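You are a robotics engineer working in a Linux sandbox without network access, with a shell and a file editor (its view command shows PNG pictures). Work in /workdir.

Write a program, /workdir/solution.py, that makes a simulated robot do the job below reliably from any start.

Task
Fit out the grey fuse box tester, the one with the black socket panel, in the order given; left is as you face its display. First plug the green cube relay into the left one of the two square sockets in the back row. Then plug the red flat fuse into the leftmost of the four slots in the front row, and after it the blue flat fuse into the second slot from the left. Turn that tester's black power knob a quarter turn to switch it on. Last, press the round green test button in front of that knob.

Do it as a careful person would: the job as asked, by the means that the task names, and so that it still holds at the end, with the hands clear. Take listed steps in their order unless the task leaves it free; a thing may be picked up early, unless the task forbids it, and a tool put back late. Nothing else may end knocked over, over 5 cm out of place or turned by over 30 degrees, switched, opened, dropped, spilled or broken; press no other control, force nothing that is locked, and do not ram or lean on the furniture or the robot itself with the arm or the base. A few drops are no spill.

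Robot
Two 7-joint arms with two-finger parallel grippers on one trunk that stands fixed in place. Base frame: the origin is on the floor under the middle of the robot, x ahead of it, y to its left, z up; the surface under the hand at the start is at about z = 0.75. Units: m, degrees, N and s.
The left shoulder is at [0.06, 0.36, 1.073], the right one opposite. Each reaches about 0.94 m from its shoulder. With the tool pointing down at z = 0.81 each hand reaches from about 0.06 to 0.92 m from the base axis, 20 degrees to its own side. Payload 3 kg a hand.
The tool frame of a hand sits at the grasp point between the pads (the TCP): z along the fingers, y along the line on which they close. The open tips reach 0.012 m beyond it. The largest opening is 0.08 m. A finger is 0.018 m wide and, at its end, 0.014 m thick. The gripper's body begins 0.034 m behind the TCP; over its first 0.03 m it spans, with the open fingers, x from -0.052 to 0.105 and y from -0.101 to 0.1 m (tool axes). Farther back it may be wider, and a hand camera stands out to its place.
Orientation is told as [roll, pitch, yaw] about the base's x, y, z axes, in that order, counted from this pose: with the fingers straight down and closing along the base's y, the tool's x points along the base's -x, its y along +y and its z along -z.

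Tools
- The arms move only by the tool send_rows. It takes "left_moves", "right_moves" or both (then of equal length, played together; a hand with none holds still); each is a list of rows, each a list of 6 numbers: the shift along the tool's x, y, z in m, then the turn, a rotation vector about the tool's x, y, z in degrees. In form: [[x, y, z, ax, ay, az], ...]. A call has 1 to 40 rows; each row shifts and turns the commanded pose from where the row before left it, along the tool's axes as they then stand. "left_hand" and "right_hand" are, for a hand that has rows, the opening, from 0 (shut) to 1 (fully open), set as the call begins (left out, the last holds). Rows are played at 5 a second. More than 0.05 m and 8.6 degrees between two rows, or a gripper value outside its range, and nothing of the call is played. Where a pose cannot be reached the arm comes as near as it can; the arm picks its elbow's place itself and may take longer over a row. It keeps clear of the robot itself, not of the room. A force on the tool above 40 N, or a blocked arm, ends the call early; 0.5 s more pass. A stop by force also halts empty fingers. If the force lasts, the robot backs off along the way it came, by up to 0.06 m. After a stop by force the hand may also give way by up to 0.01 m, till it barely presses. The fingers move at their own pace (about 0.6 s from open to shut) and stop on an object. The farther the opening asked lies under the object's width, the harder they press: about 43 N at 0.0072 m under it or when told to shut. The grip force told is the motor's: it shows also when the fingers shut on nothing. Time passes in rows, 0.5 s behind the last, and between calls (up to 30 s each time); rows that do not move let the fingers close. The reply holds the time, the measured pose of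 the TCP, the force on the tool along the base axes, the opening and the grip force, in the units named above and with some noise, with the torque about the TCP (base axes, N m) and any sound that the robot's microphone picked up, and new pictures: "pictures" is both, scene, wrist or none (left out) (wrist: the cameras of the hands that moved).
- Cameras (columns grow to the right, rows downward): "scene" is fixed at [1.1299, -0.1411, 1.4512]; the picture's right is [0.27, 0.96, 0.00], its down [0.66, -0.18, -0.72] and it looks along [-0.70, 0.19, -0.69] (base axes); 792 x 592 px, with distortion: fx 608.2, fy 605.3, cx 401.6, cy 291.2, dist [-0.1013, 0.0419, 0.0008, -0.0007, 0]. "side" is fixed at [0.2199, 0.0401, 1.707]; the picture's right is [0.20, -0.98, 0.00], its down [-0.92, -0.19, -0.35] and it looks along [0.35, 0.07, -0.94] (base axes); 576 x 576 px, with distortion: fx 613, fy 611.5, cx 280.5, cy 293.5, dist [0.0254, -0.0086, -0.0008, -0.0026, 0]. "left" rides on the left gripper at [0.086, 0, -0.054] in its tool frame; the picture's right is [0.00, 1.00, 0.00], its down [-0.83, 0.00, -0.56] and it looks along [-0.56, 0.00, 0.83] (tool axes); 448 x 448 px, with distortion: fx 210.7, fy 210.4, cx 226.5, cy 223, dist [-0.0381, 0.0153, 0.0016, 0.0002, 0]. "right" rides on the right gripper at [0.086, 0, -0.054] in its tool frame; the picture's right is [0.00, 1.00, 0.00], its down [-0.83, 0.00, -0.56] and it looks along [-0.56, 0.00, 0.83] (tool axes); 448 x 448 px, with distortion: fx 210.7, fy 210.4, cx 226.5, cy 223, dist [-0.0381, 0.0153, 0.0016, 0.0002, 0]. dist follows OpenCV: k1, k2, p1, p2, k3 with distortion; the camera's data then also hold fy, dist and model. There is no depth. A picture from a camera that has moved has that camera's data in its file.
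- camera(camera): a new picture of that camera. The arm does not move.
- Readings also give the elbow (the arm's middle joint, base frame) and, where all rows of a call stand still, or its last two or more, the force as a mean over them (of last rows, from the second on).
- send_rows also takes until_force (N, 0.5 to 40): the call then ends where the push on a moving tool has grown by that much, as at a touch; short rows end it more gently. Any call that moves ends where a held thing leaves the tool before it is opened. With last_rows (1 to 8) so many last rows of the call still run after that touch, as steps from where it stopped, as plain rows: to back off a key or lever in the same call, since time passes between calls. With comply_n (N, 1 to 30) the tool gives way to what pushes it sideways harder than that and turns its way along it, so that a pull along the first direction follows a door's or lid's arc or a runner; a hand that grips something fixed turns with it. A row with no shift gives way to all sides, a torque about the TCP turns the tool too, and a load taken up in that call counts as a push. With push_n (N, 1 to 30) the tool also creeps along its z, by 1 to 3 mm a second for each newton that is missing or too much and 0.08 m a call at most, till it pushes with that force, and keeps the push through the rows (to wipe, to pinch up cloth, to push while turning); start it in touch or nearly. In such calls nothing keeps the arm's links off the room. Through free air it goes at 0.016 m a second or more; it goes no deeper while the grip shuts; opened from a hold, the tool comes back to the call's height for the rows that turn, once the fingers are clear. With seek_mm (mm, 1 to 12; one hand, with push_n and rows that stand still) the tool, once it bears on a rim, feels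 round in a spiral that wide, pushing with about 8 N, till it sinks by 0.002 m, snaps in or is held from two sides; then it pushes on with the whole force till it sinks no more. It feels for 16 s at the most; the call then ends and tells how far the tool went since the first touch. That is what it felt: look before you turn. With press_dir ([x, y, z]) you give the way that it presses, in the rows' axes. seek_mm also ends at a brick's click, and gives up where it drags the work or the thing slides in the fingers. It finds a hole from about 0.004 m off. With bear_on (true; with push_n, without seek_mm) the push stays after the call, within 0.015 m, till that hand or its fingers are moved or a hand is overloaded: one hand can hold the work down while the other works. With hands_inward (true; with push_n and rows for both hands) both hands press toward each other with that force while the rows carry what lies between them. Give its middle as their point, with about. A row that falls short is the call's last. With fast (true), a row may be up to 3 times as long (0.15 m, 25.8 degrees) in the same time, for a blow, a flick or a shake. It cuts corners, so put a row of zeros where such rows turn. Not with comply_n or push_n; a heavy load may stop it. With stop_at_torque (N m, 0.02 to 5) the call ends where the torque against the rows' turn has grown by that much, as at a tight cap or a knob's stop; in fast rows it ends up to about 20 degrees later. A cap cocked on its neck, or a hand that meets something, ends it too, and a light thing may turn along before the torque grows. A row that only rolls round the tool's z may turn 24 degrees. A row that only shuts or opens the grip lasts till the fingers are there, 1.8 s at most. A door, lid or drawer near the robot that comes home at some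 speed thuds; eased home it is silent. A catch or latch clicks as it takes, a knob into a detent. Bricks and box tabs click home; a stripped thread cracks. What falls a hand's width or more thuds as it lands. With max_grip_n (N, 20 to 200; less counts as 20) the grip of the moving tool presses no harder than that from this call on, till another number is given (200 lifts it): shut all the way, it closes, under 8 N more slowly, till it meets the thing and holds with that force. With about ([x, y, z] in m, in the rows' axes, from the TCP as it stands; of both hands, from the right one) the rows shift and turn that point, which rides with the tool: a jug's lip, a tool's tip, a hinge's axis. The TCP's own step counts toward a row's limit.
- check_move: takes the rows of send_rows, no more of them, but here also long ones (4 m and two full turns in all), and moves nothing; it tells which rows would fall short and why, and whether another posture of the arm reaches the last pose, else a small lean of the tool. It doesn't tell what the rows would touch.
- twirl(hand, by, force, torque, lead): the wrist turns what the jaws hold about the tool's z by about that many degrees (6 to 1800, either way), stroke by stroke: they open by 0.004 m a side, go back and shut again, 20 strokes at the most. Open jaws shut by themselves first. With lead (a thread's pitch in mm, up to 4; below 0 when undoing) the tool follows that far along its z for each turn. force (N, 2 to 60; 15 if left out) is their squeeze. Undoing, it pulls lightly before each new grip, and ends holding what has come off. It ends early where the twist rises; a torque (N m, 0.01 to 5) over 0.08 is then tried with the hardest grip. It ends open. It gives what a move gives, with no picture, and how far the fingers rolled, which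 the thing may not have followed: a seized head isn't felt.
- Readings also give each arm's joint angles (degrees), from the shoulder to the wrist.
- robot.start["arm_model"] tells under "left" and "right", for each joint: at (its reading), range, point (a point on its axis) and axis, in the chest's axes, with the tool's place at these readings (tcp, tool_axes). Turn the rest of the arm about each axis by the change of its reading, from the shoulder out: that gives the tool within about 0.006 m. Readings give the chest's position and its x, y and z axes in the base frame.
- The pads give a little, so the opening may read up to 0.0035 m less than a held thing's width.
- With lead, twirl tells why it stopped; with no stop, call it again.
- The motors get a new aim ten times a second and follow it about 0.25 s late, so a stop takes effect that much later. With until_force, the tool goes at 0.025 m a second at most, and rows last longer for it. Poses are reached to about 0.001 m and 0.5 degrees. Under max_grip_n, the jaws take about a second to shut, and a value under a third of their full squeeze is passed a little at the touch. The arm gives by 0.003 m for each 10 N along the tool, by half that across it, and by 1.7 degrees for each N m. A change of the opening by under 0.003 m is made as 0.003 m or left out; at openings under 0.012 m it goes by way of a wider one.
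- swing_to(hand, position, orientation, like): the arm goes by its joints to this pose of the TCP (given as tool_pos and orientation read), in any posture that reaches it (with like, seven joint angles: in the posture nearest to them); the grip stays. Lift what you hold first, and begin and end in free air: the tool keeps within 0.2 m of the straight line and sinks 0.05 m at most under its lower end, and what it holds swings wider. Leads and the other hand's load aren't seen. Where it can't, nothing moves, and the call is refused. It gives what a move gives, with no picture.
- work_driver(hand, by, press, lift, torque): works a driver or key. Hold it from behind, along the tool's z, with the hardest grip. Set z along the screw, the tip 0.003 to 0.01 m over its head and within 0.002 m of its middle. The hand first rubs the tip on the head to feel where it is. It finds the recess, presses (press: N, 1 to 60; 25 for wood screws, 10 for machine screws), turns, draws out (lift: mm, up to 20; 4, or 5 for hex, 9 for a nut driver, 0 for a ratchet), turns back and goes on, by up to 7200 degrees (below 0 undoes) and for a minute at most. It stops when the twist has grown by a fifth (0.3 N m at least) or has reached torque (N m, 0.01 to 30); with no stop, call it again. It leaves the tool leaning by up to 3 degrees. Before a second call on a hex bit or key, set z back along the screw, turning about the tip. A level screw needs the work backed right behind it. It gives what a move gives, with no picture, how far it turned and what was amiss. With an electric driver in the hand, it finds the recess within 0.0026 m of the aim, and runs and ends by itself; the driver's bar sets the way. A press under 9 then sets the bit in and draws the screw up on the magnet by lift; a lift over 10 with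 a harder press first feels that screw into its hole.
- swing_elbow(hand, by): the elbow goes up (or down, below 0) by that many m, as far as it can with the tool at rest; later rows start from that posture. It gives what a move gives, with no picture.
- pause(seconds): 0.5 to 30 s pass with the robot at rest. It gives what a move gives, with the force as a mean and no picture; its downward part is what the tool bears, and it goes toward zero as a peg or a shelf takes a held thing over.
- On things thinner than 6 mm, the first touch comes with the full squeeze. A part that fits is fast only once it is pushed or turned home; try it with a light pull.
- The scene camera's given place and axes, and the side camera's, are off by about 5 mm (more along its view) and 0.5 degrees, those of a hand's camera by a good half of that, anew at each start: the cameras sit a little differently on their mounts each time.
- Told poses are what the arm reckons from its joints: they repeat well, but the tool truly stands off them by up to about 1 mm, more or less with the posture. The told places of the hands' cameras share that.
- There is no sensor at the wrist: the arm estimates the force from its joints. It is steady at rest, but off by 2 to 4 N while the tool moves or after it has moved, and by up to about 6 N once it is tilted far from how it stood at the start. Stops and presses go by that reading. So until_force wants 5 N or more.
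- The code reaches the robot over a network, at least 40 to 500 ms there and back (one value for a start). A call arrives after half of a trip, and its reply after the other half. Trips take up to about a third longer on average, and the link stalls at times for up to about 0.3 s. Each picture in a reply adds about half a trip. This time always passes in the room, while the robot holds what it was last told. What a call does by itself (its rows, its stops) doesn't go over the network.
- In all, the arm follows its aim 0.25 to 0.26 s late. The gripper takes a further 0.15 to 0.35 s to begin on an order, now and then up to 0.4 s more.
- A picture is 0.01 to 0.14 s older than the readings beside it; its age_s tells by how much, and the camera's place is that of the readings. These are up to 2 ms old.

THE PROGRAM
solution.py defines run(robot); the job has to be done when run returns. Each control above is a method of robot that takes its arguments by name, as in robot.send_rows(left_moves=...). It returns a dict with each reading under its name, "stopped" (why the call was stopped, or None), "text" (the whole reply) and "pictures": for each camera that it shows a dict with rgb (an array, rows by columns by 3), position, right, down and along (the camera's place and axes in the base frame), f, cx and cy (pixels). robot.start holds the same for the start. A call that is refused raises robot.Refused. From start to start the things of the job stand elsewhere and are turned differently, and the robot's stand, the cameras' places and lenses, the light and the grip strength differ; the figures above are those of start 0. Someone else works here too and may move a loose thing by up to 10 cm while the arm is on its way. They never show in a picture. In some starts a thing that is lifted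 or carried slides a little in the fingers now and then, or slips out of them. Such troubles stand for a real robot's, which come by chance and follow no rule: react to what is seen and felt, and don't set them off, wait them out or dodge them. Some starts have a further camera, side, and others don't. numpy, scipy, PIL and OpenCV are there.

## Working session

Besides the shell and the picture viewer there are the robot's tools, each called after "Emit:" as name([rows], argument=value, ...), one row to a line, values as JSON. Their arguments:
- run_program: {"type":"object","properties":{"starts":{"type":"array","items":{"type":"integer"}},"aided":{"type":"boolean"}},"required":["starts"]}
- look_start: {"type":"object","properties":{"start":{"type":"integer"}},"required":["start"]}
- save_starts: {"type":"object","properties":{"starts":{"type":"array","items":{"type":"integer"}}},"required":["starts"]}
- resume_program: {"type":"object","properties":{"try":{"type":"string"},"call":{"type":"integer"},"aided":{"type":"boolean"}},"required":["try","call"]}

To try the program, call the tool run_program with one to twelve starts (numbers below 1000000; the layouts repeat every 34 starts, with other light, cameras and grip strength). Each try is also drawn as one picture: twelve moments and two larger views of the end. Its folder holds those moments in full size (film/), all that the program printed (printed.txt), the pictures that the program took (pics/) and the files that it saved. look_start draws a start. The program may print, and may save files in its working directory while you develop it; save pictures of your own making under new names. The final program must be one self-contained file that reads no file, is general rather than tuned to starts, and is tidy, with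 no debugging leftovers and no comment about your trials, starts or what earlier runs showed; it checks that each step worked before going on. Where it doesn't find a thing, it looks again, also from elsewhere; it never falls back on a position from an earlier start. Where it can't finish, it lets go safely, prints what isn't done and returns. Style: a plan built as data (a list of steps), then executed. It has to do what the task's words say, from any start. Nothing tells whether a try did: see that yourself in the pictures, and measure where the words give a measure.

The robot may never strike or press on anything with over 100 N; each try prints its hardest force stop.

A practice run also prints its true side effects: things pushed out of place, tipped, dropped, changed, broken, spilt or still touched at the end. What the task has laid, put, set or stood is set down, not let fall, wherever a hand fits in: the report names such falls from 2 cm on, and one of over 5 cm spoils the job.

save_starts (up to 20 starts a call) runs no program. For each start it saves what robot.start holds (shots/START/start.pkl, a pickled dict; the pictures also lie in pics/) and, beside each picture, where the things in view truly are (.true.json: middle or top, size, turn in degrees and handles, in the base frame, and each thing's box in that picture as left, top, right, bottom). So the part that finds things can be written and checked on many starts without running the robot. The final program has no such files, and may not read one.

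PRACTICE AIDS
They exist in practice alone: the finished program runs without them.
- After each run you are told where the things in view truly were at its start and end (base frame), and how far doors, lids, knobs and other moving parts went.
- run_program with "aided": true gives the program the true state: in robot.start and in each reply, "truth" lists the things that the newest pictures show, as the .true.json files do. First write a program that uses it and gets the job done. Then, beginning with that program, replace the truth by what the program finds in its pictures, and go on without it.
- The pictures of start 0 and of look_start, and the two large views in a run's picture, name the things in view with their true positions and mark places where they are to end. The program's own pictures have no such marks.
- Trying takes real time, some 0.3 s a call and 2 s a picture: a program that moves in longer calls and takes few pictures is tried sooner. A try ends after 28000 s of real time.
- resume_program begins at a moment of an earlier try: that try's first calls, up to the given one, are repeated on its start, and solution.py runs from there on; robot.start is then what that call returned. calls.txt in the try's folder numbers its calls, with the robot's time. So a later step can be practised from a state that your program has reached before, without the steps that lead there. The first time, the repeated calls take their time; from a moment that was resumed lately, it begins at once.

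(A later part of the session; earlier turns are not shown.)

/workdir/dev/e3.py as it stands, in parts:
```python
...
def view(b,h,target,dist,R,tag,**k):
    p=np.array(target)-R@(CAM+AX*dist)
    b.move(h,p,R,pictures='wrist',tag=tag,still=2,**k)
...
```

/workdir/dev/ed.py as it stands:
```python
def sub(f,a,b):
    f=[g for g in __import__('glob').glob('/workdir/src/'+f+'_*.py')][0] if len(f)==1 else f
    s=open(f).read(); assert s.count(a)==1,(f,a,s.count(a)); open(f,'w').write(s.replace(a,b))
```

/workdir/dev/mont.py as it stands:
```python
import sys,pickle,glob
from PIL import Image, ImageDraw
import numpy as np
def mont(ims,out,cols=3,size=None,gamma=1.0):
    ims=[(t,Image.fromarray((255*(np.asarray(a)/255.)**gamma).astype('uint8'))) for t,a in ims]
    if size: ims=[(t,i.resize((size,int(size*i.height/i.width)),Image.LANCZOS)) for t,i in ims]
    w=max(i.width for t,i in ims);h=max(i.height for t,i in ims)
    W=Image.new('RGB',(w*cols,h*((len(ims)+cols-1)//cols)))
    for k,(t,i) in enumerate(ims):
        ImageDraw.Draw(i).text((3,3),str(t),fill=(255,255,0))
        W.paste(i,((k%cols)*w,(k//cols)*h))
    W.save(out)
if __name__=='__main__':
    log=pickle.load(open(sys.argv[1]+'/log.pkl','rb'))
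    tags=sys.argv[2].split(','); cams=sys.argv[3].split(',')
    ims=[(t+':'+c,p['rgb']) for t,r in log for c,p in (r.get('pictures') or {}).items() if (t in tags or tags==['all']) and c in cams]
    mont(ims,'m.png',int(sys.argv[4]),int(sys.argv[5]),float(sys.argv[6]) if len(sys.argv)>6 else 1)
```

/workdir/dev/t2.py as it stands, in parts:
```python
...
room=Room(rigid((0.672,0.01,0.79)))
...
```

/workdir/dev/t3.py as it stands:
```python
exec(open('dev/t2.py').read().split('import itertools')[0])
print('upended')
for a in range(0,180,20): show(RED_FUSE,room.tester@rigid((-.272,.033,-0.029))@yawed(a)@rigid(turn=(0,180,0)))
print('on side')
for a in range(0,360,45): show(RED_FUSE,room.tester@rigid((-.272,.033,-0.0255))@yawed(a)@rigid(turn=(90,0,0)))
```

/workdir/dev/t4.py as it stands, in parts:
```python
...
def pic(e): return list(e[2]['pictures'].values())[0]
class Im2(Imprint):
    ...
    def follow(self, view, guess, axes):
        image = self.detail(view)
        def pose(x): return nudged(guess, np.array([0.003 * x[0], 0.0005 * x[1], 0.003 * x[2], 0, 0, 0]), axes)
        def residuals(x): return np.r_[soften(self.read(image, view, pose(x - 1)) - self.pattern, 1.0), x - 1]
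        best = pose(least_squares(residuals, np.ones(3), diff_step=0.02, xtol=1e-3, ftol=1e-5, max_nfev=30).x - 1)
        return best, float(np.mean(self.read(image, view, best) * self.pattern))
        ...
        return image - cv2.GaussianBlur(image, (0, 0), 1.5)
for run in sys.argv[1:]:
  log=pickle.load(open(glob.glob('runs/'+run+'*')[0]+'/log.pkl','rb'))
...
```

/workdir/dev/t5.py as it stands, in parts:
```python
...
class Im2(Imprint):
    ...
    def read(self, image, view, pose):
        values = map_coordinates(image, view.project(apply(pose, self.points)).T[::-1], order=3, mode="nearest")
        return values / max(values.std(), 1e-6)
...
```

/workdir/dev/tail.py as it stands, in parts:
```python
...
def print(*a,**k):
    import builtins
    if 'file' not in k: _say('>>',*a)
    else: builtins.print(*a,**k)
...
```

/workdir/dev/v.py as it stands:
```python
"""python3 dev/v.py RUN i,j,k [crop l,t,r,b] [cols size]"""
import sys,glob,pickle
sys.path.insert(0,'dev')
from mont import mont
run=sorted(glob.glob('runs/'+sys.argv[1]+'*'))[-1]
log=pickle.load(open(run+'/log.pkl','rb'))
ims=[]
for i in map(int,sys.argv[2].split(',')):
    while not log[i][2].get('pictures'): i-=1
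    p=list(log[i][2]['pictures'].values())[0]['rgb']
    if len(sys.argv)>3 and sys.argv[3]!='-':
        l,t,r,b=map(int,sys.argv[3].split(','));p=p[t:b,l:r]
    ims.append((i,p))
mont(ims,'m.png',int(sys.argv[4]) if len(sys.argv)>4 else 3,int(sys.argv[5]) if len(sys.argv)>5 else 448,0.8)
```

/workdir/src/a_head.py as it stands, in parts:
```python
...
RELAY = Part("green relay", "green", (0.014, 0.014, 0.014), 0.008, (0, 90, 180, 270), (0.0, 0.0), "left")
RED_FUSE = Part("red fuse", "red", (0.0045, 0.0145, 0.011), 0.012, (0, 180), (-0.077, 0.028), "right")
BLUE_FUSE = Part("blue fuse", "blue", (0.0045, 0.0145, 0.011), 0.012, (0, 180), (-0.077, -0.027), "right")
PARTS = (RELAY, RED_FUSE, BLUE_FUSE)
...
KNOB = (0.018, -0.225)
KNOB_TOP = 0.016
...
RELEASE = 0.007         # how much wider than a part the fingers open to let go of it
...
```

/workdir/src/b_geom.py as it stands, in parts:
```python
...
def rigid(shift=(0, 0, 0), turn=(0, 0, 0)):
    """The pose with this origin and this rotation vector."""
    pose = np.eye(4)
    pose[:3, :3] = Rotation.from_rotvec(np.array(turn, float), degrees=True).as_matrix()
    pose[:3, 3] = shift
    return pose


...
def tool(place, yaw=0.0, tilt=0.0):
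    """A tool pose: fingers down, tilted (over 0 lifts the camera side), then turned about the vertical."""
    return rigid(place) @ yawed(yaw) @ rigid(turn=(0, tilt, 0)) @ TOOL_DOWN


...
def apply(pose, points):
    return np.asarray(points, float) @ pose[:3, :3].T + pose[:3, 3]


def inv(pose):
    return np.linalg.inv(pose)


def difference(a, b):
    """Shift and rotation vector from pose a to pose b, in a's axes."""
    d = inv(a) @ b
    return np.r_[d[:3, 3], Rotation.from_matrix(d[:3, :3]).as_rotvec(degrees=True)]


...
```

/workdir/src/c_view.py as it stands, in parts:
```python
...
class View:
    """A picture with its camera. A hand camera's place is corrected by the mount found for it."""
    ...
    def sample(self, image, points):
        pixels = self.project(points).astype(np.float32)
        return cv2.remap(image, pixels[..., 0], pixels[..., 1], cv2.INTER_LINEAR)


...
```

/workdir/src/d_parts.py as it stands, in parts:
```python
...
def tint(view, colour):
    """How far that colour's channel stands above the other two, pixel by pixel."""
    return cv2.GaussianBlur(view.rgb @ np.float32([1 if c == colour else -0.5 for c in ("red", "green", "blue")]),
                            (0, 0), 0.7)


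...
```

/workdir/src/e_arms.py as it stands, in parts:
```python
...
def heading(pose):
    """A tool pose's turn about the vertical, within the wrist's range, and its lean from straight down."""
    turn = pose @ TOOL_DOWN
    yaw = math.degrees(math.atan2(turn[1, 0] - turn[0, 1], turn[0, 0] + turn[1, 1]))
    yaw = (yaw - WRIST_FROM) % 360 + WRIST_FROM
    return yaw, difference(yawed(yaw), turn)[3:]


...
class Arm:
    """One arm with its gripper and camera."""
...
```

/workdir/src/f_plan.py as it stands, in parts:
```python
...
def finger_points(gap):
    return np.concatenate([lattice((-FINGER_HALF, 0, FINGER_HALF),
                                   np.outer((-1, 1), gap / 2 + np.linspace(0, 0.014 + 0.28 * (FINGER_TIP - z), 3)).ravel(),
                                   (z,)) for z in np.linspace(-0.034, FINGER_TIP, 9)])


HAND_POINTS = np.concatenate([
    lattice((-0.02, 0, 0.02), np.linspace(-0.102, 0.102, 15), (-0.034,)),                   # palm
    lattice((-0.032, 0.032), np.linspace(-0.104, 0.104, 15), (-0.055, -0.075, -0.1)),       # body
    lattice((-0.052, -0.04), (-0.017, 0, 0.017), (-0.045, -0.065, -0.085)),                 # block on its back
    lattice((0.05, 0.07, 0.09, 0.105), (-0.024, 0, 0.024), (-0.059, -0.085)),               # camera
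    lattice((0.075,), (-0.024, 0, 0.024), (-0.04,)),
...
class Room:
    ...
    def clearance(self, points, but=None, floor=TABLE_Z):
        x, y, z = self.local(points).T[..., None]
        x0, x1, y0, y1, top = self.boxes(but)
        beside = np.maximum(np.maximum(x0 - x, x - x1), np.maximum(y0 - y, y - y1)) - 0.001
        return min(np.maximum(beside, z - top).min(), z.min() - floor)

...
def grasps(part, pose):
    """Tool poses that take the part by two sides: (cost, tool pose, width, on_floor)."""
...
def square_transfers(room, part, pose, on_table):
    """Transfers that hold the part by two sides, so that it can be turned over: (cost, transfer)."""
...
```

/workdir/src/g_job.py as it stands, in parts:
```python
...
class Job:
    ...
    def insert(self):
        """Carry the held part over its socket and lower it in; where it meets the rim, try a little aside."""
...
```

```bash
cd /workdir; python3 - <<'E'
import glob,json,numpy as np,collections
D=collections.defaultdict(list)
for s in range(40):
    T=[]
    for f in glob.glob(f'shots/{s}/pics/*.true.json'):
        j=json.load(open(f)); T+= j if isinstance(j,list) else j.get('things',j)
    o=[t for t in T if 'horn relay socket' in t['name']]
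    if not o: print(s,'none');continue
    yaw=o[0]['yaw'];o=np.array(o[0]['top']);D['origin'].append([*o,yaw])
    for t in T:
        c=np.array(t.get('centre',t.get('top',t.get('middle'))))-o
        n=t['name']
        if n=='flat-pin fuse': n+=' task' if c[0]<-0.15 else ' spare'
        D[n].append([*c,t.get('yaw',0)])
for n,v in D.items():
    v=np.array(v);print(n,len(v),v.min(0).round(3),v.max(0).round(3))
E
ls shots/5/pics
```

```text
origin 40 [ 6.72e-01  1.00e-02  7.90e-01 -9.00e+01] [  0.772   0.11    0.79  -90.   ]
cube relay 216 [-3.59e-01 -4.10e-01 -2.20e-02 -1.79e+02] [ 1.29e-01  2.75e-01 -2.20e-02  1.58e+02]
fuse box tester horn relay socket 160 [  0.   0.   0. -90.] [  0.   0.   0. -90.]
flat-pin fuse task 320 [-2.72e-01 -1.47e-01 -3.60e-02 -1.80e+02] [-2.72e-01 -2.70e-02 -3.60e-02  1.80e+02]
fuse box tester ten-amp slot 160 [-7.7e-02  2.8e-02  0.0e+00 -9.0e+01] [-7.7e-02  2.8e-02  0.0e+00 -9.0e+01]
fuse box tester fifteen-amp slot 160 [-7.7e-02 -2.7e-02  0.0e+00 -9.0e+01] [-7.7e-02 -2.7e-02  0.0e+00 -9.0e+01]
fuse box tester power switch 160 [ 0.018 -0.225  0.003  0.   ] [ 0.018 -0.225  0.003  0.   ]
fuse box tester test button 160 [-0.077 -0.225 -0.004  0.   ] [-0.077 -0.225 -0.004  0.   ]
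flat-pin fuse spare 488 [-1.80e-02 -4.08e-01 -3.60e-02 -1.06e+02] [ 3.30e-02 -3.46e-01 -3.60e-02 -7.40e+01]
wire bundle 264 [-1.02e-01 -5.90e-01 -3.20e-02 -1.79e+02] [-1.02e-01 -4.90e-01 -3.20e-02  1.79e+02]
fuse box tester ten-amp contact 68 [-0.077  0.028  0.001  0.   ] [-0.077  0.028  0.001  0.   ]
fuse box tester fifteen-amp contact 68 [-0.077 -0.027  0.001  0.   ] [-0.077 -0.027  0.001  0.   ]
fuse box tester thirty-amp contact 80 [-0.077 -0.137  0.001  0.   ] [-0.077 -0.137  0.001  0.   ]
fuse box tester twenty-amp contact 64 [-0.077 -0.082  0.001  0.   ] [-0.077 -0.082  0.001  0.   ]
continuity tester test button 28 [-0.077  0.475  0.001  0.   ] [-0.077  0.475  0.001  0.   ]
jumper harness 24 [ 1.78e-01  1.90e-01 -3.30e-02 -1.78e+02] [ 1.78e-01  2.50e-01 -3.30e-02  1.79e+02]
continuity tester power switch 16 [0.018 0.475 0.008 0.   ] [0.018 0.475 0.008 0.   ]
000_left.json
000_left.png
000_left.true.json
000_right.json
000_right.png
000_right.true.json
000_scene.json
000_scene.png
000_scene.true.json
000_side.json
000_side.png
000_side.true.json
```

View /workdir/start0/pics/000_left.png

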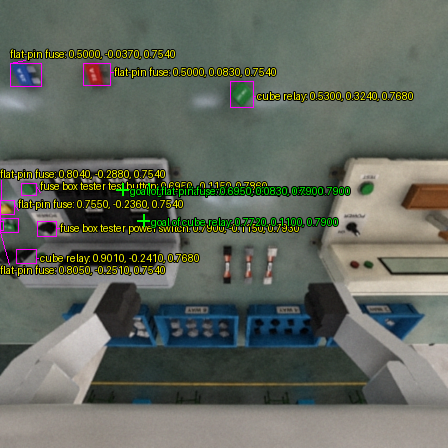

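```bash
cd /workdir; cat > /tmp/q.py <<'E'
exec(open('dev/t2.py').read().split('def show')[0])
p=room.tester@rigid((-.272,.033,-0.029))@rigid(turn=(0,180,0))
g=list(grasps(RED_FUSE,p));print(len(g))
o=sorted(square_transfers(room,RED_FUSE,p,True),key=lambda o:o[0]);print(len(o))
best=[]
for c,t in o:
    best.append((round(room.clearance(apply(t.place,finger_points(t.width+RELEASE)),RED_FUSE)*1000,1),round(room.clearance(apply(t.place,HAND_POINTS),RED_FUSE)*1000,1),heading(t.pick)[1].round().tolist(),heading(t.place)[1].round().tolist(),((inv(p)@t.pick)[:3,3]*1000).round(1).tolist(),t.width))
for b in sorted(best,key=lambda b:-min(b[0],b[1]))[:12]: print(b)
E
python3 /tmp/q.py
```

```text
1168
288
(np.float64(0.9), np.float64(-6.3), [0.0, 50.0, 0.0], [0.0, -40.0, 0.0], [-11.5, 0.0, -4.4], 0.029)
(np.float64(0.9), np.float64(-6.3), [0.0, 50.0, 0.0], [0.0, -40.0, 0.0], [-11.5, 0.0, -4.4], 0.029)
(np.float64(0.9), np.float64(-6.3), [0.0, 50.0, 0.0], [0.0, -40.0, 0.0], [-11.5, 0.0, -4.4], 0.029)
(np.float64(0.9), np.float64(-6.3), [-0.0, 50.0, 0.0], [-0.0, -40.0, 0.0], [11.5, 0.0, -4.4], 0.029)
(np.float64(0.9), np.float64(-6.3), [0.0, 50.0, 0.0], [0.0, -40.0, 0.0], [-11.5, 0.0, -4.4], 0.029)
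(np.float64(0.9), np.float64(-6.3), [-0.0, 50.0, 0.0], [-0.0, -40.0, 0.0], [11.5, 0.0, -4.4], 0.029)
(np.float64(0.9), np.float64(-6.3), [-0.0, 50.0, 0.0], [-0.0, -40.0, 0.0], [11.5, 0.0, -4.4], 0.029)
(np.float64(0.9), np.float64(-6.3), [-0.0, 50.0, 0.0], [-0.0, -40.0, 0.0], [11.5, 0.0, -4.4], 0.029)
(np.float64(0.9), np.float64(-6.3), [0.0, 50.0, 0.0], [0.0, -40.0, 0.0], [-11.5, 0.0, -4.4], 0.029)
(np.float64(0.9), np.float64(-6.3), [0.0, 50.0, 0.0], [0.0, -40.0, 0.0], [-11.5, 0.0, -4.4], 0.029)
(np.float64(0.9), np.float64(-6.3), [0.0, 50.0, 0.0], [0.0, -40.0, 0.0], [-11.5, 0.0, -4.4], 0.029)
(np.float64(0.9), np.float64(-6.3), [0.0, 50.0, 0.0], [0.0, -40.0, 0.0], [-11.5, 0.0, -4.4], 0.029)
```

```bash
cd /workdir; python3 - <<'E'
import sys; sys.path.insert(0,'dev')
from ed import sub
sub('f',"(-0.014, 1.5))","(-0.016, 1.5))")
E
python3 /tmp/q.py | head -5; python3 dev/t3.py | sed -n '11p;25,36p'
```

```text
1160
296
(np.float64(-4.1), np.float64(-0.4), [0.0, -40.0, 0.0], [0.0, 50.0, -0.0], [6.0, 0.0, -16.0], 0.029)
(np.float64(-4.1), np.float64(-0.4), [0.0, -40.0, 0.0], [0.0, 50.0, -0.0], [6.0, 0.0, -16.0], 0.029)
(np.float64(-4.1), np.float64(-0.4), [0.0, -40.0, 0.0], [0.0, 50.0, 0.0], [6.0, 0.0, -16.0], 0.029)
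green relay ([(90, [-0.0, 50.0]), (0, [-0.0, -40.0])], array([ 0. , 11.5, -1.4]), 0.044, True, False, array([0.401, 0.1  , 0.776])) 1.4
upended
red fuse ([(10, [0.0, 0.0]), (0, [0.0, 0.0])], array([ 0. , -0. , -5.3]), np.float64(0.03612225843635641), False, False, array([0.402, 0.04 , 0.766])) 1.4
red fuse ([(10, [0.0, 0.0]), (0, [0.0, 0.0])], array([ 0. , -0. , -5.3]), np.float64(0.03612225843635641), False, False, array([0.402, 0.04 , 0.766])) 1.2
red fuse ([(30, [0.0, 0.0]), (0, [0.0, 0.0])], array([ 0. ,  0. , -5.3]), np.float64(0.03612225843635641), False, False, array([0.402, 0.04 , 0.766])) 1.3
red fuse ([(-20, [0.0, 0.0]), (0, [0.0, 0.0])], array([ 0. ,  0. , -5.3]), np.float64(0.018640117641365632), False, False, array([0.402, 0.04 , 0.766])) 1.3
red fuse ([(0, [0.0, 0.0]), (0, [0.0, 0.0])], array([ 0. ,  0. , -5.3]), np.float64(0.018640117641365604), False, False, array([0.402, 0.04 , 0.766])) 1.2
red fuse ([(10, [0.0, 0.0]), (0, [0.0, 0.0])], array([ 0. ,  0. , -5.3]), np.float64(0.015000000000000015), False, False, array([0.402, 0.04 , 0.766])) 1.3
red fuse ([(20, [0.0, 0.0]), (0, [0.0, 0.0])], array([ 0. ,  0. , -5.3]), np.float64(0.018640117641365604), False, False, array([0.402, 0.04 , 0.766])) 1.3
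red fuse ([(40, [0.0, 0.0]), (0, [0.0, 0.0])], array([-0. , -0. , -5.3]), np.float64(0.01864011764136555), False, False, array([0.402, 0.04 , 0.766])) 1.3
red fuse ([(-10, [0.0, 0.0]), (0, [0.0, 0.0])], array([ 0. ,  0. , -5.3]), np.float64(0.03612225843635641), False, False, array([0.402, 0.04 , 0.766])) 1.2
on side
red fuse ([(-90, [-0.0, 50.0]), (-90, [0.0, -40.0])], array([0. , 0.9, 8. ]), 0.025, True, True, array([0.595, 0.039, 0.821])) 0.5
```

```bash
cd /workdir; tail -22 runs/014_start10/out.txt | cut -c1-200; python3 - <<'E'
import pickle
log=pickle.load(open('runs/014_start10/log.pkl','rb'))
print([(i,e[0]) for i,e in enumerate(log) if e[2].get('pictures')][-6:])
E
```

```text
#107 examine red fuse [0.596, 0.039, 0.813] seated
>> done: plug in the red fuse
      fit [-2.3, -3.6, -7.4, 4.2, -0.6, -0.5] match [0.0, 0.0]
#115 examine blue fuse [0.395, -0.139, 0.755] ('[0.4003, -0.143, 0.7549] z-axis [-0.01, -1.0, -0.0] y-yaw -0.7', True, 'err [0.4, -0.0, 0.9] yaw 180.0 tilt 90')
#116 choose [(-91, [-0.0, 50.0]), (0, [-0.0, -40.0])] [-10.9, 0.0, 8.0] 0.045 True True
      fit [0.1, -0.7, -0.1, -0.7, 0.0, 0.0] match [0.76, 0.74, 1.0, 1.0]
   #123 t158 r [0.3997, -0.1508, 0.7647] [1.1, -0.9, 1.4] 0.0449 stopped in row 13 (right hand): touch 
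#125 picked gap 0.0281 held [-3.5, 0.0, 13.4] err [0.4, 0.1, -0.4] yaw 180.0 tilt 90
      fit [1.9, -0.6, -0.2, 0.3, 1.1, -0.0] match [0.93]
#126 load seen-held [1.9, -0.6, -0.2, 0.3, 1.1, -0.0] belief err [0.4, 0.1, -0.4] yaw 180.0 tilt 90
      fit [-2.3, 0.3, 0.0, 0.5, 0.2, 0.1] match [0.73]
#130 load seen-held [-2.3, 0.3, 0.0, 0.5, 0.2, 0.1] belief err [-0.4, 0.2, 0.1] yaw -90.0 tilt 0
#130 tester_in [-0.1, -0.1, 0.1, 0.0, 0.0, -0.0]
   #133 t174 r [0.5837, -0.0168, 0.8209] [1.1, 0.4, -0.4] 0.0281 stopped in row 12 (right hand): touch 
#133 let go: vs seat [-0.0, -0.1, -0.5] err [-0.0, 0.1, -0.1] yaw -90.0 tilt 0
      fit [-4.0, 0.6, 0.2, -0.2, -11.9, -0.2] match [1.0, 0.94]
#143 examine blue fuse [0.595, -0.017, 0.813] seated
>> done: plug in the blue fuse
   #154 t208 r [0.6725, -0.1963, 0.8085] [-2.6, -5.4, 0.0] 0.025  ['heard: click']
>> done: turn the power knob
   #163 t220 r [0.5945, -0.2151, 0.7994] [-0.5, -0.3, 3.9] 0.0 stopped in row 17 (right hand): touch ['heard: click']
>> done: press the test button
[(126, 'camera'), (130, 'camera'), (139, 'camera'), (143, 'camera'), (159, 'camera'), (168, 'camera')]
```

```bash
cd /workdir; grep -hE 'load|picked' runs/014_start10/out.txt runs/015_start3/out.txt| cut -c1-150; python3 dev/v.py 014 126,130,159,168 - 4 448
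```

```text
#35 picked gap 0.0281 held [-15.1, 0.0, 7.5] err [-0.9, -0.6, -0.1] yaw 126.0 tilt 0
#36 load seen-held [-0.5, 0.1, 0.9, 5.2, 0.2, 0.0] belief err [-0.9, -0.6, -0.1] yaw 126.0 tilt 0
#40 load seen-held [0.3, -0.8, 0.6, 3.8, -0.0, 0.1] belief err [-1.3, -1.1, -0.5] yaw -180.0 tilt 0
#89 picked gap 0.0281 held [-3.3, 0.0, 13.9] err [-0.2, 0.4, -0.3] yaw -180.0 tilt 90
#90 load seen-held [0.4, -0.1, 0.2, 0.1, 1.3, -0.0] belief err [-0.2, 0.4, -0.3] yaw -180.0 tilt 90
#94 load seen-held [1.3, 0.1, 0.8, -0.1, 1.2, -0.3] belief err [0.1, 0.4, -0.4] yaw -90.0 tilt 1
#125 picked gap 0.0281 held [-3.5, 0.0, 13.4] err [0.4, 0.1, -0.4] yaw 180.0 tilt 90
#126 load seen-held [1.9, -0.6, -0.2, 0.3, 1.1, -0.0] belief err [0.4, 0.1, -0.4] yaw 180.0 tilt 90
#130 load seen-held [-2.3, 0.3, 0.0, 0.5, 0.2, 0.1] belief err [-0.4, 0.2, 0.1] yaw -90.0 tilt 0
#35 picked gap 0.0281 held [-0.4, -0.0, 7.8] err [0.7, 0.2, -0.2] yaw -68.0 tilt 0
#55 picked gap 0.0274 held [8.3, 0.0, 12.6] err [-0.1, 0.2, 0.1] yaw 153.0 tilt 180
#75 picked gap 0.0274 held [7.7, -0.0, 11.4] err [0.3, 0.3, 0.1] yaw 169.0 tilt 90
#98 picked gap 0.0274 held [8.8, 0.0, 12.4] err [0.3, 0.2, -0.1] yaw -180.0 tilt 180
#120 picked gap 0.0274 held [8.1, 0.0, 12.3] err [0.3, 0.1, 0.0] yaw 89.0 tilt 90
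#180 load seen-held [0.3, 0.0, 0.6, 0.0, -2.0, 0.0] belief err [0.2, 0.4, 0.6] yaw 89.0 tilt 0
#184 load seen-held [-0.3, 0.7, -0.1, 0.0, 1.1, 0.0] belief err [-0.8, -0.4, 0.2] yaw 90.0 tilt 1
#233 picked gap 0.0284 held [-2.7, 0.0, 14.2] err [-0.4, -0.6, -0.4] yaw -180.0 tilt 90
#253 picked gap 0.0284 held [-3.2, -0.0, 13.4] err [-0.3, -0.4, -0.3] yaw -37.0 tilt 90
#312 load seen-held [1.2, -0.7, -4.1, -0.5, -5.5, 0.0] belief err [-0.2, -0.2, 5.9] yaw 90.0 tilt 3
#316 load seen-held [0.2, -0.8, -3.8, -0.6, -1.0, 0.0] belief err [-0.7, -0.1, 5.5] yaw 90.0 tilt 2
#321 load seen-held [-0.4, -0.3, -3.7, -0.8, 0.3, -0.0] belief err [-0.5, -0.3, 4.6] yaw 90.0 tilt 2
#326 load seen-held [-0.4, 0.3, -4.1, -0.8, -2.1, -0.0] belief err [0.3, -0.9, 5.1] yaw 90.0 tilt 2
#331 load seen-held [-0.9, -0.6, -3.4, -0.7, -0.6, -0.0] belief err [0.2, -0.7, 5.0] yaw 90.0 tilt 2
#336 load seen-held [-0.9, -0.6, -3.6, -0.6, -6.8, 0.0] belief err [0.1, 0.0, 4.7] yaw 90.0 tilt 2
#341 load seen-held [-1.0, -0.6, -3.6, -0.7, -1.5, 0.0] belief err [-0.4, 0.5, 5.2] yaw 90.0 tilt 2
#345 load seen-held [-0.2, -0.5, -4.0, -0.6, 0.1, -0.0] belief err [-0.1, 0.1, 5.1] yaw 90.0 tilt 2
#350 load seen-held [-0.6, -0.5, -3.6, -0.8, -0.3, -0.0] belief err [-0.7, -0.7, 4.6] yaw 90.0 tilt 2
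#355 load seen-held [-0.3, -0.7, -3.5, -0.6, -1.6, 0.0] belief err [-0.4, 0.2, 5.4] yaw 90.0 tilt 2
#360 load seen-held [-0.2, -0.1, -3.5, -0.6, -1.0, -0.0] belief err [0.2, -0.6, 4.7] yaw 90.0 tilt 2
#365 load seen-held [-0.5, -0.7, -3.7, -0.7, -1.9, -0.1] belief err [-0.7, -0.3, 5.1] yaw 90.0 tilt 2
#370 load seen-held [-0.1, -0.6, -3.4, -0.4, -2.3, -0.0] belief err [-0.5, -0.3, 4.3] yaw 90.0 tilt 2
#375 load seen-held [0.5, -0.7, -3.6, -0.4, -4.7, -0.0] belief err [-0.8, 0.4, 4.5] yaw 90.0 tilt 2
#403 picked gap 0.0284 held [-3.4, 0.0, 13.5] err [-0.9, 0.1, -0.2] yaw -37.0 tilt 90
#463 load seen-held [4.1, -0.5, -3.2, -0.3, -5.7, -0.1] belief err [-3.6, -0.0, 4.5] yaw 90.0 tilt 3
#467 load seen-held [2.8, -0.7, -2.9, -0.4, -5.7, -0.1] belief err [-3.6, 0.0, 3.5] yaw 90.0 tilt 3
#472 load seen-held [1.5, 0.0, -3.2, -0.2, -3.0, -0.1] belief err [-3.4, -0.2, 4.8] yaw 90.0 tilt 3
#477 load seen-held [2.1, -0.6, -2.9, -0.4, -5.8, -0.1] belief err [-3.6, -0.2, 4.2] yaw 90.0 tilt 3
#482 load seen-held [3.4, -0.5, -3.2, -0.3, -5.6, -0.0] belief err [-3.9, -0.5, 3.5] yaw 90.0 tilt 3
#487 load seen-held [2.9, -0.7, -2.6, -0.5, -5.7, -0.1] belief err [-3.9, 0.5, 3.7] yaw 90.0 tilt 3
#492 load seen-held [2.7, -0.5, -2.7, -0.7, -5.9, -0.1] belief err [-3.9, 0.4, 3.5] yaw 90.0 tilt 3
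#497 load seen-held [2.5, -0.1, -2.9, -0.3, -5.7, -0.1] belief err [-3.6, -0.3, 3.7] yaw 90.0 tilt 3
#502 load seen-held [3.4, -0.3, -3.2, -0.4, -5.7, -0.0] belief err [-3.3, -0.4, 4.5] yaw 90.0 tilt 3
#507 load seen-held [2.6, -0.2, -2.6, -0.3, -5.7, -0.1] belief err [-3.3, -0.5, 3.4] yaw 90.0 tilt 3
#512 load seen-held [3.4, -0.3, -3.2, -0.3, -5.7, -0.0] belief err [-4.4, -0.7, 4.2] yaw 90.0 tilt 3
#517 load seen-held [3.4, -0.6, -3.1, -0.1, -5.7, -0.0] belief err [-3.4, 0.1, 3.5] yaw 89.0 tilt 4
#522 load seen-held [3.4, -0.5, -3.1, -0.1, -5.8, -0.0] belief err [-3.7, 0.0, 4.4] yaw 89.0 tilt 3
#527 load seen-held [2.6, 0.0, -2.9, -0.2, -5.8, -0.0] belief err [-3.8, -0.0, 4.0] yaw 89.0 tilt 3
#555 picked gap 0.0284 held [-7.8, -0.0, 8.8] err [0.1, -0.2, -0.4] yaw -37.0 tilt 90
#577 picked gap 0.0284 held [-8.2, 0.0, 8.9] err [0.0, -0.5, -0.5] yaw 0.0 tilt 90
#599 picked gap 0.0284 held [-7.4, 0.0, 8.8] err [0.4, -1.0, -0.4] yaw 0.0 tilt 90
#621 picked gap 0.0284 held [-8.9, -0.0, 9.0] err [0.0, -0.4, -0.2] yaw 0.0 tilt 90
#644 picked gap 0.0284 held [-9.2, 0.0, 8.6] err [0.4, -0.2, -0.6] yaw 1.0 tilt 90
#666 picked gap 0.0284 held [-8.1, -0.0, 9.0] err [0.1, -0.7, -0.4] yaw 0.0 tilt 90
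#688 picked gap 0.0284 held [-8.0, -0.0, 8.8] err [0.2, -0.9, -0.4] yaw 0.0 tilt 90
#710 picked gap 0.0284 held [-8.2, 0.0, 8.9] err [-0.5, -0.6, -0.5] yaw 0.0 tilt 90
#733 picked gap 0.0284 held [-9.2, 0.0, 8.8] err [-0.1, -0.6, -0.4] yaw 0.0 tilt 90
#755 picked gap 0.0284 held [-7.3, 0.0, 9.0] err [-0.2, -1.1, -0.5] yaw 0.0 tilt 90
#776 picked gap 0.0284 held [-7.9, 0.0, 8.1] err [-0.0, -1.0, -0.4] yaw -1.0 tilt 90
#798 picked gap 0.0284 held [-7.9, 0.0, 8.7] err [0.2, -1.1, -0.4] yaw -1.0 tilt 90
```

View /workdir/m.png

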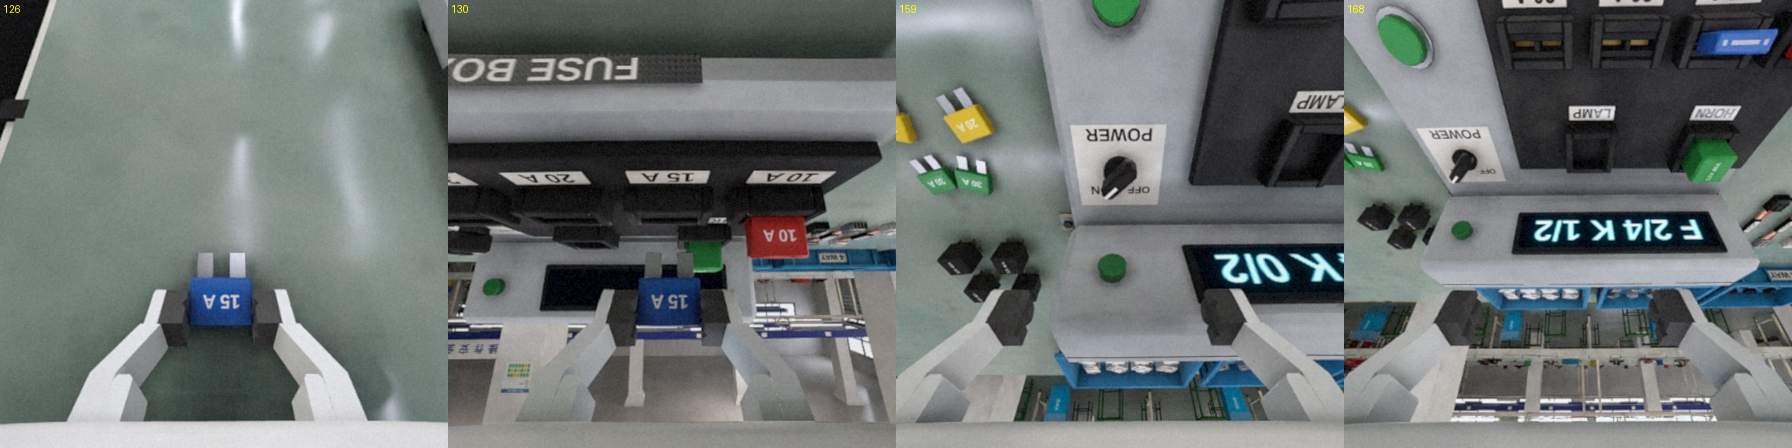

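```bash
cd /workdir; python3 - <<'E'
s=open('dev/t4.py').read()
a=s.index("for run in sys.argv")
s=s[:a]+'''
def cases():
  for run in ('016','017'):
    log=pickle.load(open(glob.glob('runs/'+run+'*')[0]+'/log.pkl','rb'))
    for i,e in enumerate(log):
      if 'load' not in e[1]: continue
      name,j,held,pose,mount=e[1]['load'];part=[p for p in PARTS if p.name==name][0]
      v0=View(pic(log[j]),mount);v=View(pic(e),mount);p0=log[j][1]['pose']@held
      def tr(e,p):
        c=[t for t in e[2]['truth'] if t['name']==('cube relay' if part is RELAY else 'flat-pin fuse')]
        m=apply(p,(0,0,-part.pins/2));t=min(c,key=lambda t:np.linalg.norm(t['centre']-m));return p[:3,:3].T@(t['centre']-m)*1000
      yield run,i,part,v0,p0,v,pose,held,tr(e,pose@held)-tr(log[j],p0)
  log=pickle.load(open(glob.glob('runs/014*')[0]+'/log.pkl','rb'))
  mounts={e[1]['calib'][0]:e[1]['calib'][1] for e in log if 'calib' in e[1]}
  def P(i,h):
      while h+'_tool_pos' not in log[i][2]: i-=1
      return Arm(None,h,log[i][2]).pose
  for part,j,i,h,held in ((RELAY,36,40,'left',inv(tool((0,0,0),0,0))@rigid((0.0151,0,-0.0075))),(RED_FUSE,90,94,'right',inv(tool((-0.0109,0,0.008),0,-40))),(BLUE_FUSE,126,130,'right',inv(tool((-0.0109,0,0.008),0,-40)))):
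      yield '014',i,part,View(pic(log[j]),mounts.get(h)),P(j,h)@held,View(pic(log[i]),mounts.get(h)),P(i,h),held,np.zeros(3)
class Im4(Im2):
    def detail(self,view):
        image=tint(view,self.part.colour)/(cv2.GaussianBlur(view.rgb.max(axis=2),(0,0),0.7)+20)
        return image - cv2.GaussianBlur(image, (0, 0), 1.5)
class Im5(Im2):
    def detail(self,view):
        image=tint(view,self.part.colour)
        return image - cv2.GaussianBlur(image, (0, 0), 1.0)
if __name__=='__main__':
  for run,i,part,v0,p0,v,pose,held,true in cases():
    out=[]
    for C,m in ((Im2,0.001),(Im4,0.001),(Im5,0.001)):
        im=C(part,v0,p0,m);b,l=max((im.follow(v,g,pose) for g in (pose@held,)),key=lambda f:f[1])
        out.append(((difference(pose@held,b)[:3]*1000).round(1).tolist(),round(l,2)))
    print(run,i,part.name[:3],'true',true.round(1).tolist(),out)
'''
open('dev/t6.py','w').write(s)
E
python3 dev/t6.py
```

```text
016 39 gre true [-0.4, -0.0, 0.3] [([-0.6, 0.1, -0.1], 0.94), ([-1.0, 0.1, 0.1], 0.72), ([-0.6, 0.1, -0.1], 0.9)]
016 92 red true [0.5, 0.3, 0.2] [([2.2, -0.6, 0.3], 0.93), ([1.5, -0.6, 0.1], 0.91), ([2.2, -0.6, 0.2], 0.9)]
016 98 red true [0.1, -0.4, 0.5] [([2.8, -0.5, 0.6], 0.92), ([2.8, -0.5, 0.5], 0.85), ([2.9, -0.5, 0.6], 0.89)]
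016 104 red true [0.2, 0.1, 0.5] [([2.6, -0.5, 0.4], 0.92), ([2.8, -0.5, 0.2], 0.86), ([2.5, -0.5, 0.4], 0.89)]
016 110 red true [0.8, -0.5, 0.5] [([3.0, -0.6, 0.4], 0.93), ([3.0, -0.6, 0.2], 0.86), ([3.2, -0.6, 0.4], 0.9)]
016 116 red true [0.7, -0.5, 0.4] [([2.4, -0.6, 0.4], 0.93), ([2.9, -0.6, 0.3], 0.87), ([2.5, -0.6, 0.4], 0.9)]
016 122 red true [0.4, -0.2, -0.1] [([2.7, -0.6, 0.4], 0.91), ([3.1, -0.7, 0.2], 0.85), ([2.9, -0.6, 0.3], 0.88)]
017 38 red true [0.5, -0.5, 0.7] [([3.3, -0.6, 0.1], 0.94), ([2.9, -0.7, -0.2], 0.87), ([3.2, -0.6, 0.1], 0.91)]
017 41 red true [0.1, -0.5, 0.2] [([3.0, -0.7, -0.1], 0.94), ([2.6, -0.7, -0.4], 0.87), ([3.2, -0.7, -0.2], 0.91)]
017 44 red true [0.7, -0.6, -0.2] [([3.3, -0.5, -0.1], 0.93), ([2.6, -0.5, -0.4], 0.89), ([3.1, -0.5, -0.1], 0.9)]
017 155 red true [0.8, 0.9, 0.3] [([3.8, -0.1, 0.7], 0.95), ([4.4, -0.2, 0.3], 0.86), ([4.2, -0.1, 0.6], 0.91)]
017 158 red true [1.0, 0.4, 0.2] [([3.5, -0.3, 0.9], 0.95), ([3.3, -0.3, 0.6], 0.83), ([3.9, -0.3, 0.9], 0.91)]
017 161 red true [0.7, 0.0, 0.1] [([3.6, -0.3, 0.6], 0.95), ([3.8, -0.3, 0.3], 0.85), ([3.6, -0.2, 0.6], 0.91)]
017 187 red true [2.6, -0.2, -0.8] [([5.8, -0.7, 0.1], 0.94), ([6.0, -0.9, -0.3], 0.87), ([5.6, -0.6, 0.0], 0.89)]
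017 190 red true [2.2, -0.0, -1.2] [([5.7, -0.7, -0.1], 0.93), ([6.2, -0.9, -0.5], 0.85), ([5.9, -0.7, -0.2], 0.89)]
017 193 red true [2.6, 0.2, -0.7] [([5.1, -0.3, 0.1], 0.93), ([5.7, -0.5, -0.2], 0.86), ([4.9, -0.3, 0.1], 0.89)]
017 219 red true [0.4, 0.9, 0.7] [([3.1, -0.7, 0.9], 0.96), ([3.7, -0.7, 0.5], 0.86), ([3.2, -0.6, 0.9], 0.92)]
017 222 red true [0.3, 0.4, -0.2] [([3.5, -0.3, 0.9], 0.96), ([3.6, -0.4, 0.5], 0.87), ([3.7, -0.3, 0.9], 0.91)]
017 225 red true [0.7, -0.0, -0.2] [([3.7, -0.9, 0.9], 0.96), ([4.0, -0.9, 0.5], 0.87), ([3.9, -0.9, 0.8], 0.91)]
017 252 red true [0.3, -0.2, -0.2] [([3.9, -0.3, 0.6], 0.96), ([3.8, -0.4, 0.3], 0.86), ([3.9, -0.3, 0.6], 0.92)]
017 255 red true [1.2, -0.0, -0.1] [([3.4, -0.1, 0.6], 0.96), ([3.8, -0.2, 0.3], 0.85), ([3.3, -0.0, 0.6], 0.91)]
017 258 red true [0.9, -0.1, 0.9] [([3.3, -0.2, 0.9], 0.96), ([4.0, -0.4, 0.6], 0.85), ([3.3, -0.2, 0.9], 0.92)]
014 40 gre true [0.0, 0.0, 0.0] [([-0.6, 0.5, 0.6], 0.93), ([0.2, 0.5, -0.1], 0.53), ([-0.5, 0.5, 0.6], 0.88)]
014 94 red true [0.0, 0.0, 0.0] [([1.5, 0.1, 0.7], 0.94), ([3.5, 0.0, 0.6], 0.86), ([1.8, 0.1, 0.7], 0.9)]
014 130 blu true [0.0, 0.0, 0.0] [([1.6, 0.3, 1.0], 0.86), ([4.6, 0.3, 1.0], 0.79), ([5.1, 0.3, 1.1], 0.76)]
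```

```bash
cd /workdir; cat > /tmp/q.py <<'E'
import pickle,glob
exec(''.join(open(f).read() for f in sorted(glob.glob('src/[a-g]_*.py'))))
log=pickle.load(open('runs/014_start10/log.pkl','rb'))
c=[e[1]['calib'] for e in log if 'calib' in e[1]][-1]
ims=[]
for i in (159,168):
    v=View(log[i][2]['pictures']['right'],c[1])
    s=np.arange(-0.025,0.025,0.000125)
    g=np.stack([*np.meshgrid(-s+KNOB[0],-s+KNOB[1],indexing='ij'),np.full((len(s),)*2,KNOB_TOP)],-1)
    ims.append(v.sample(v.rgb,apply(c[2],g)))
v=View(log[168][2]['pictures']['right'],c[1])
y=-np.arange(-0.08,0.28,0.00045);z=0.1-np.arange(400)*0.0003
Y,Z=np.meshgrid(y,z);g=np.stack([np.full(Y.shape,0.075),Y,Z],-1)
ims.append(v.sample(v.rgb,apply(c[2],g)))
cv2.imwrite('m.png',np.hstack(ims)[...,::-1])
E
python3 /tmp/q.py
```

```text
[ WARN:0@0.737] global loadsave.cpp:1063 imwrite_ Unsupported depth image for selected encoder is fallbacked to CV_8U.
```

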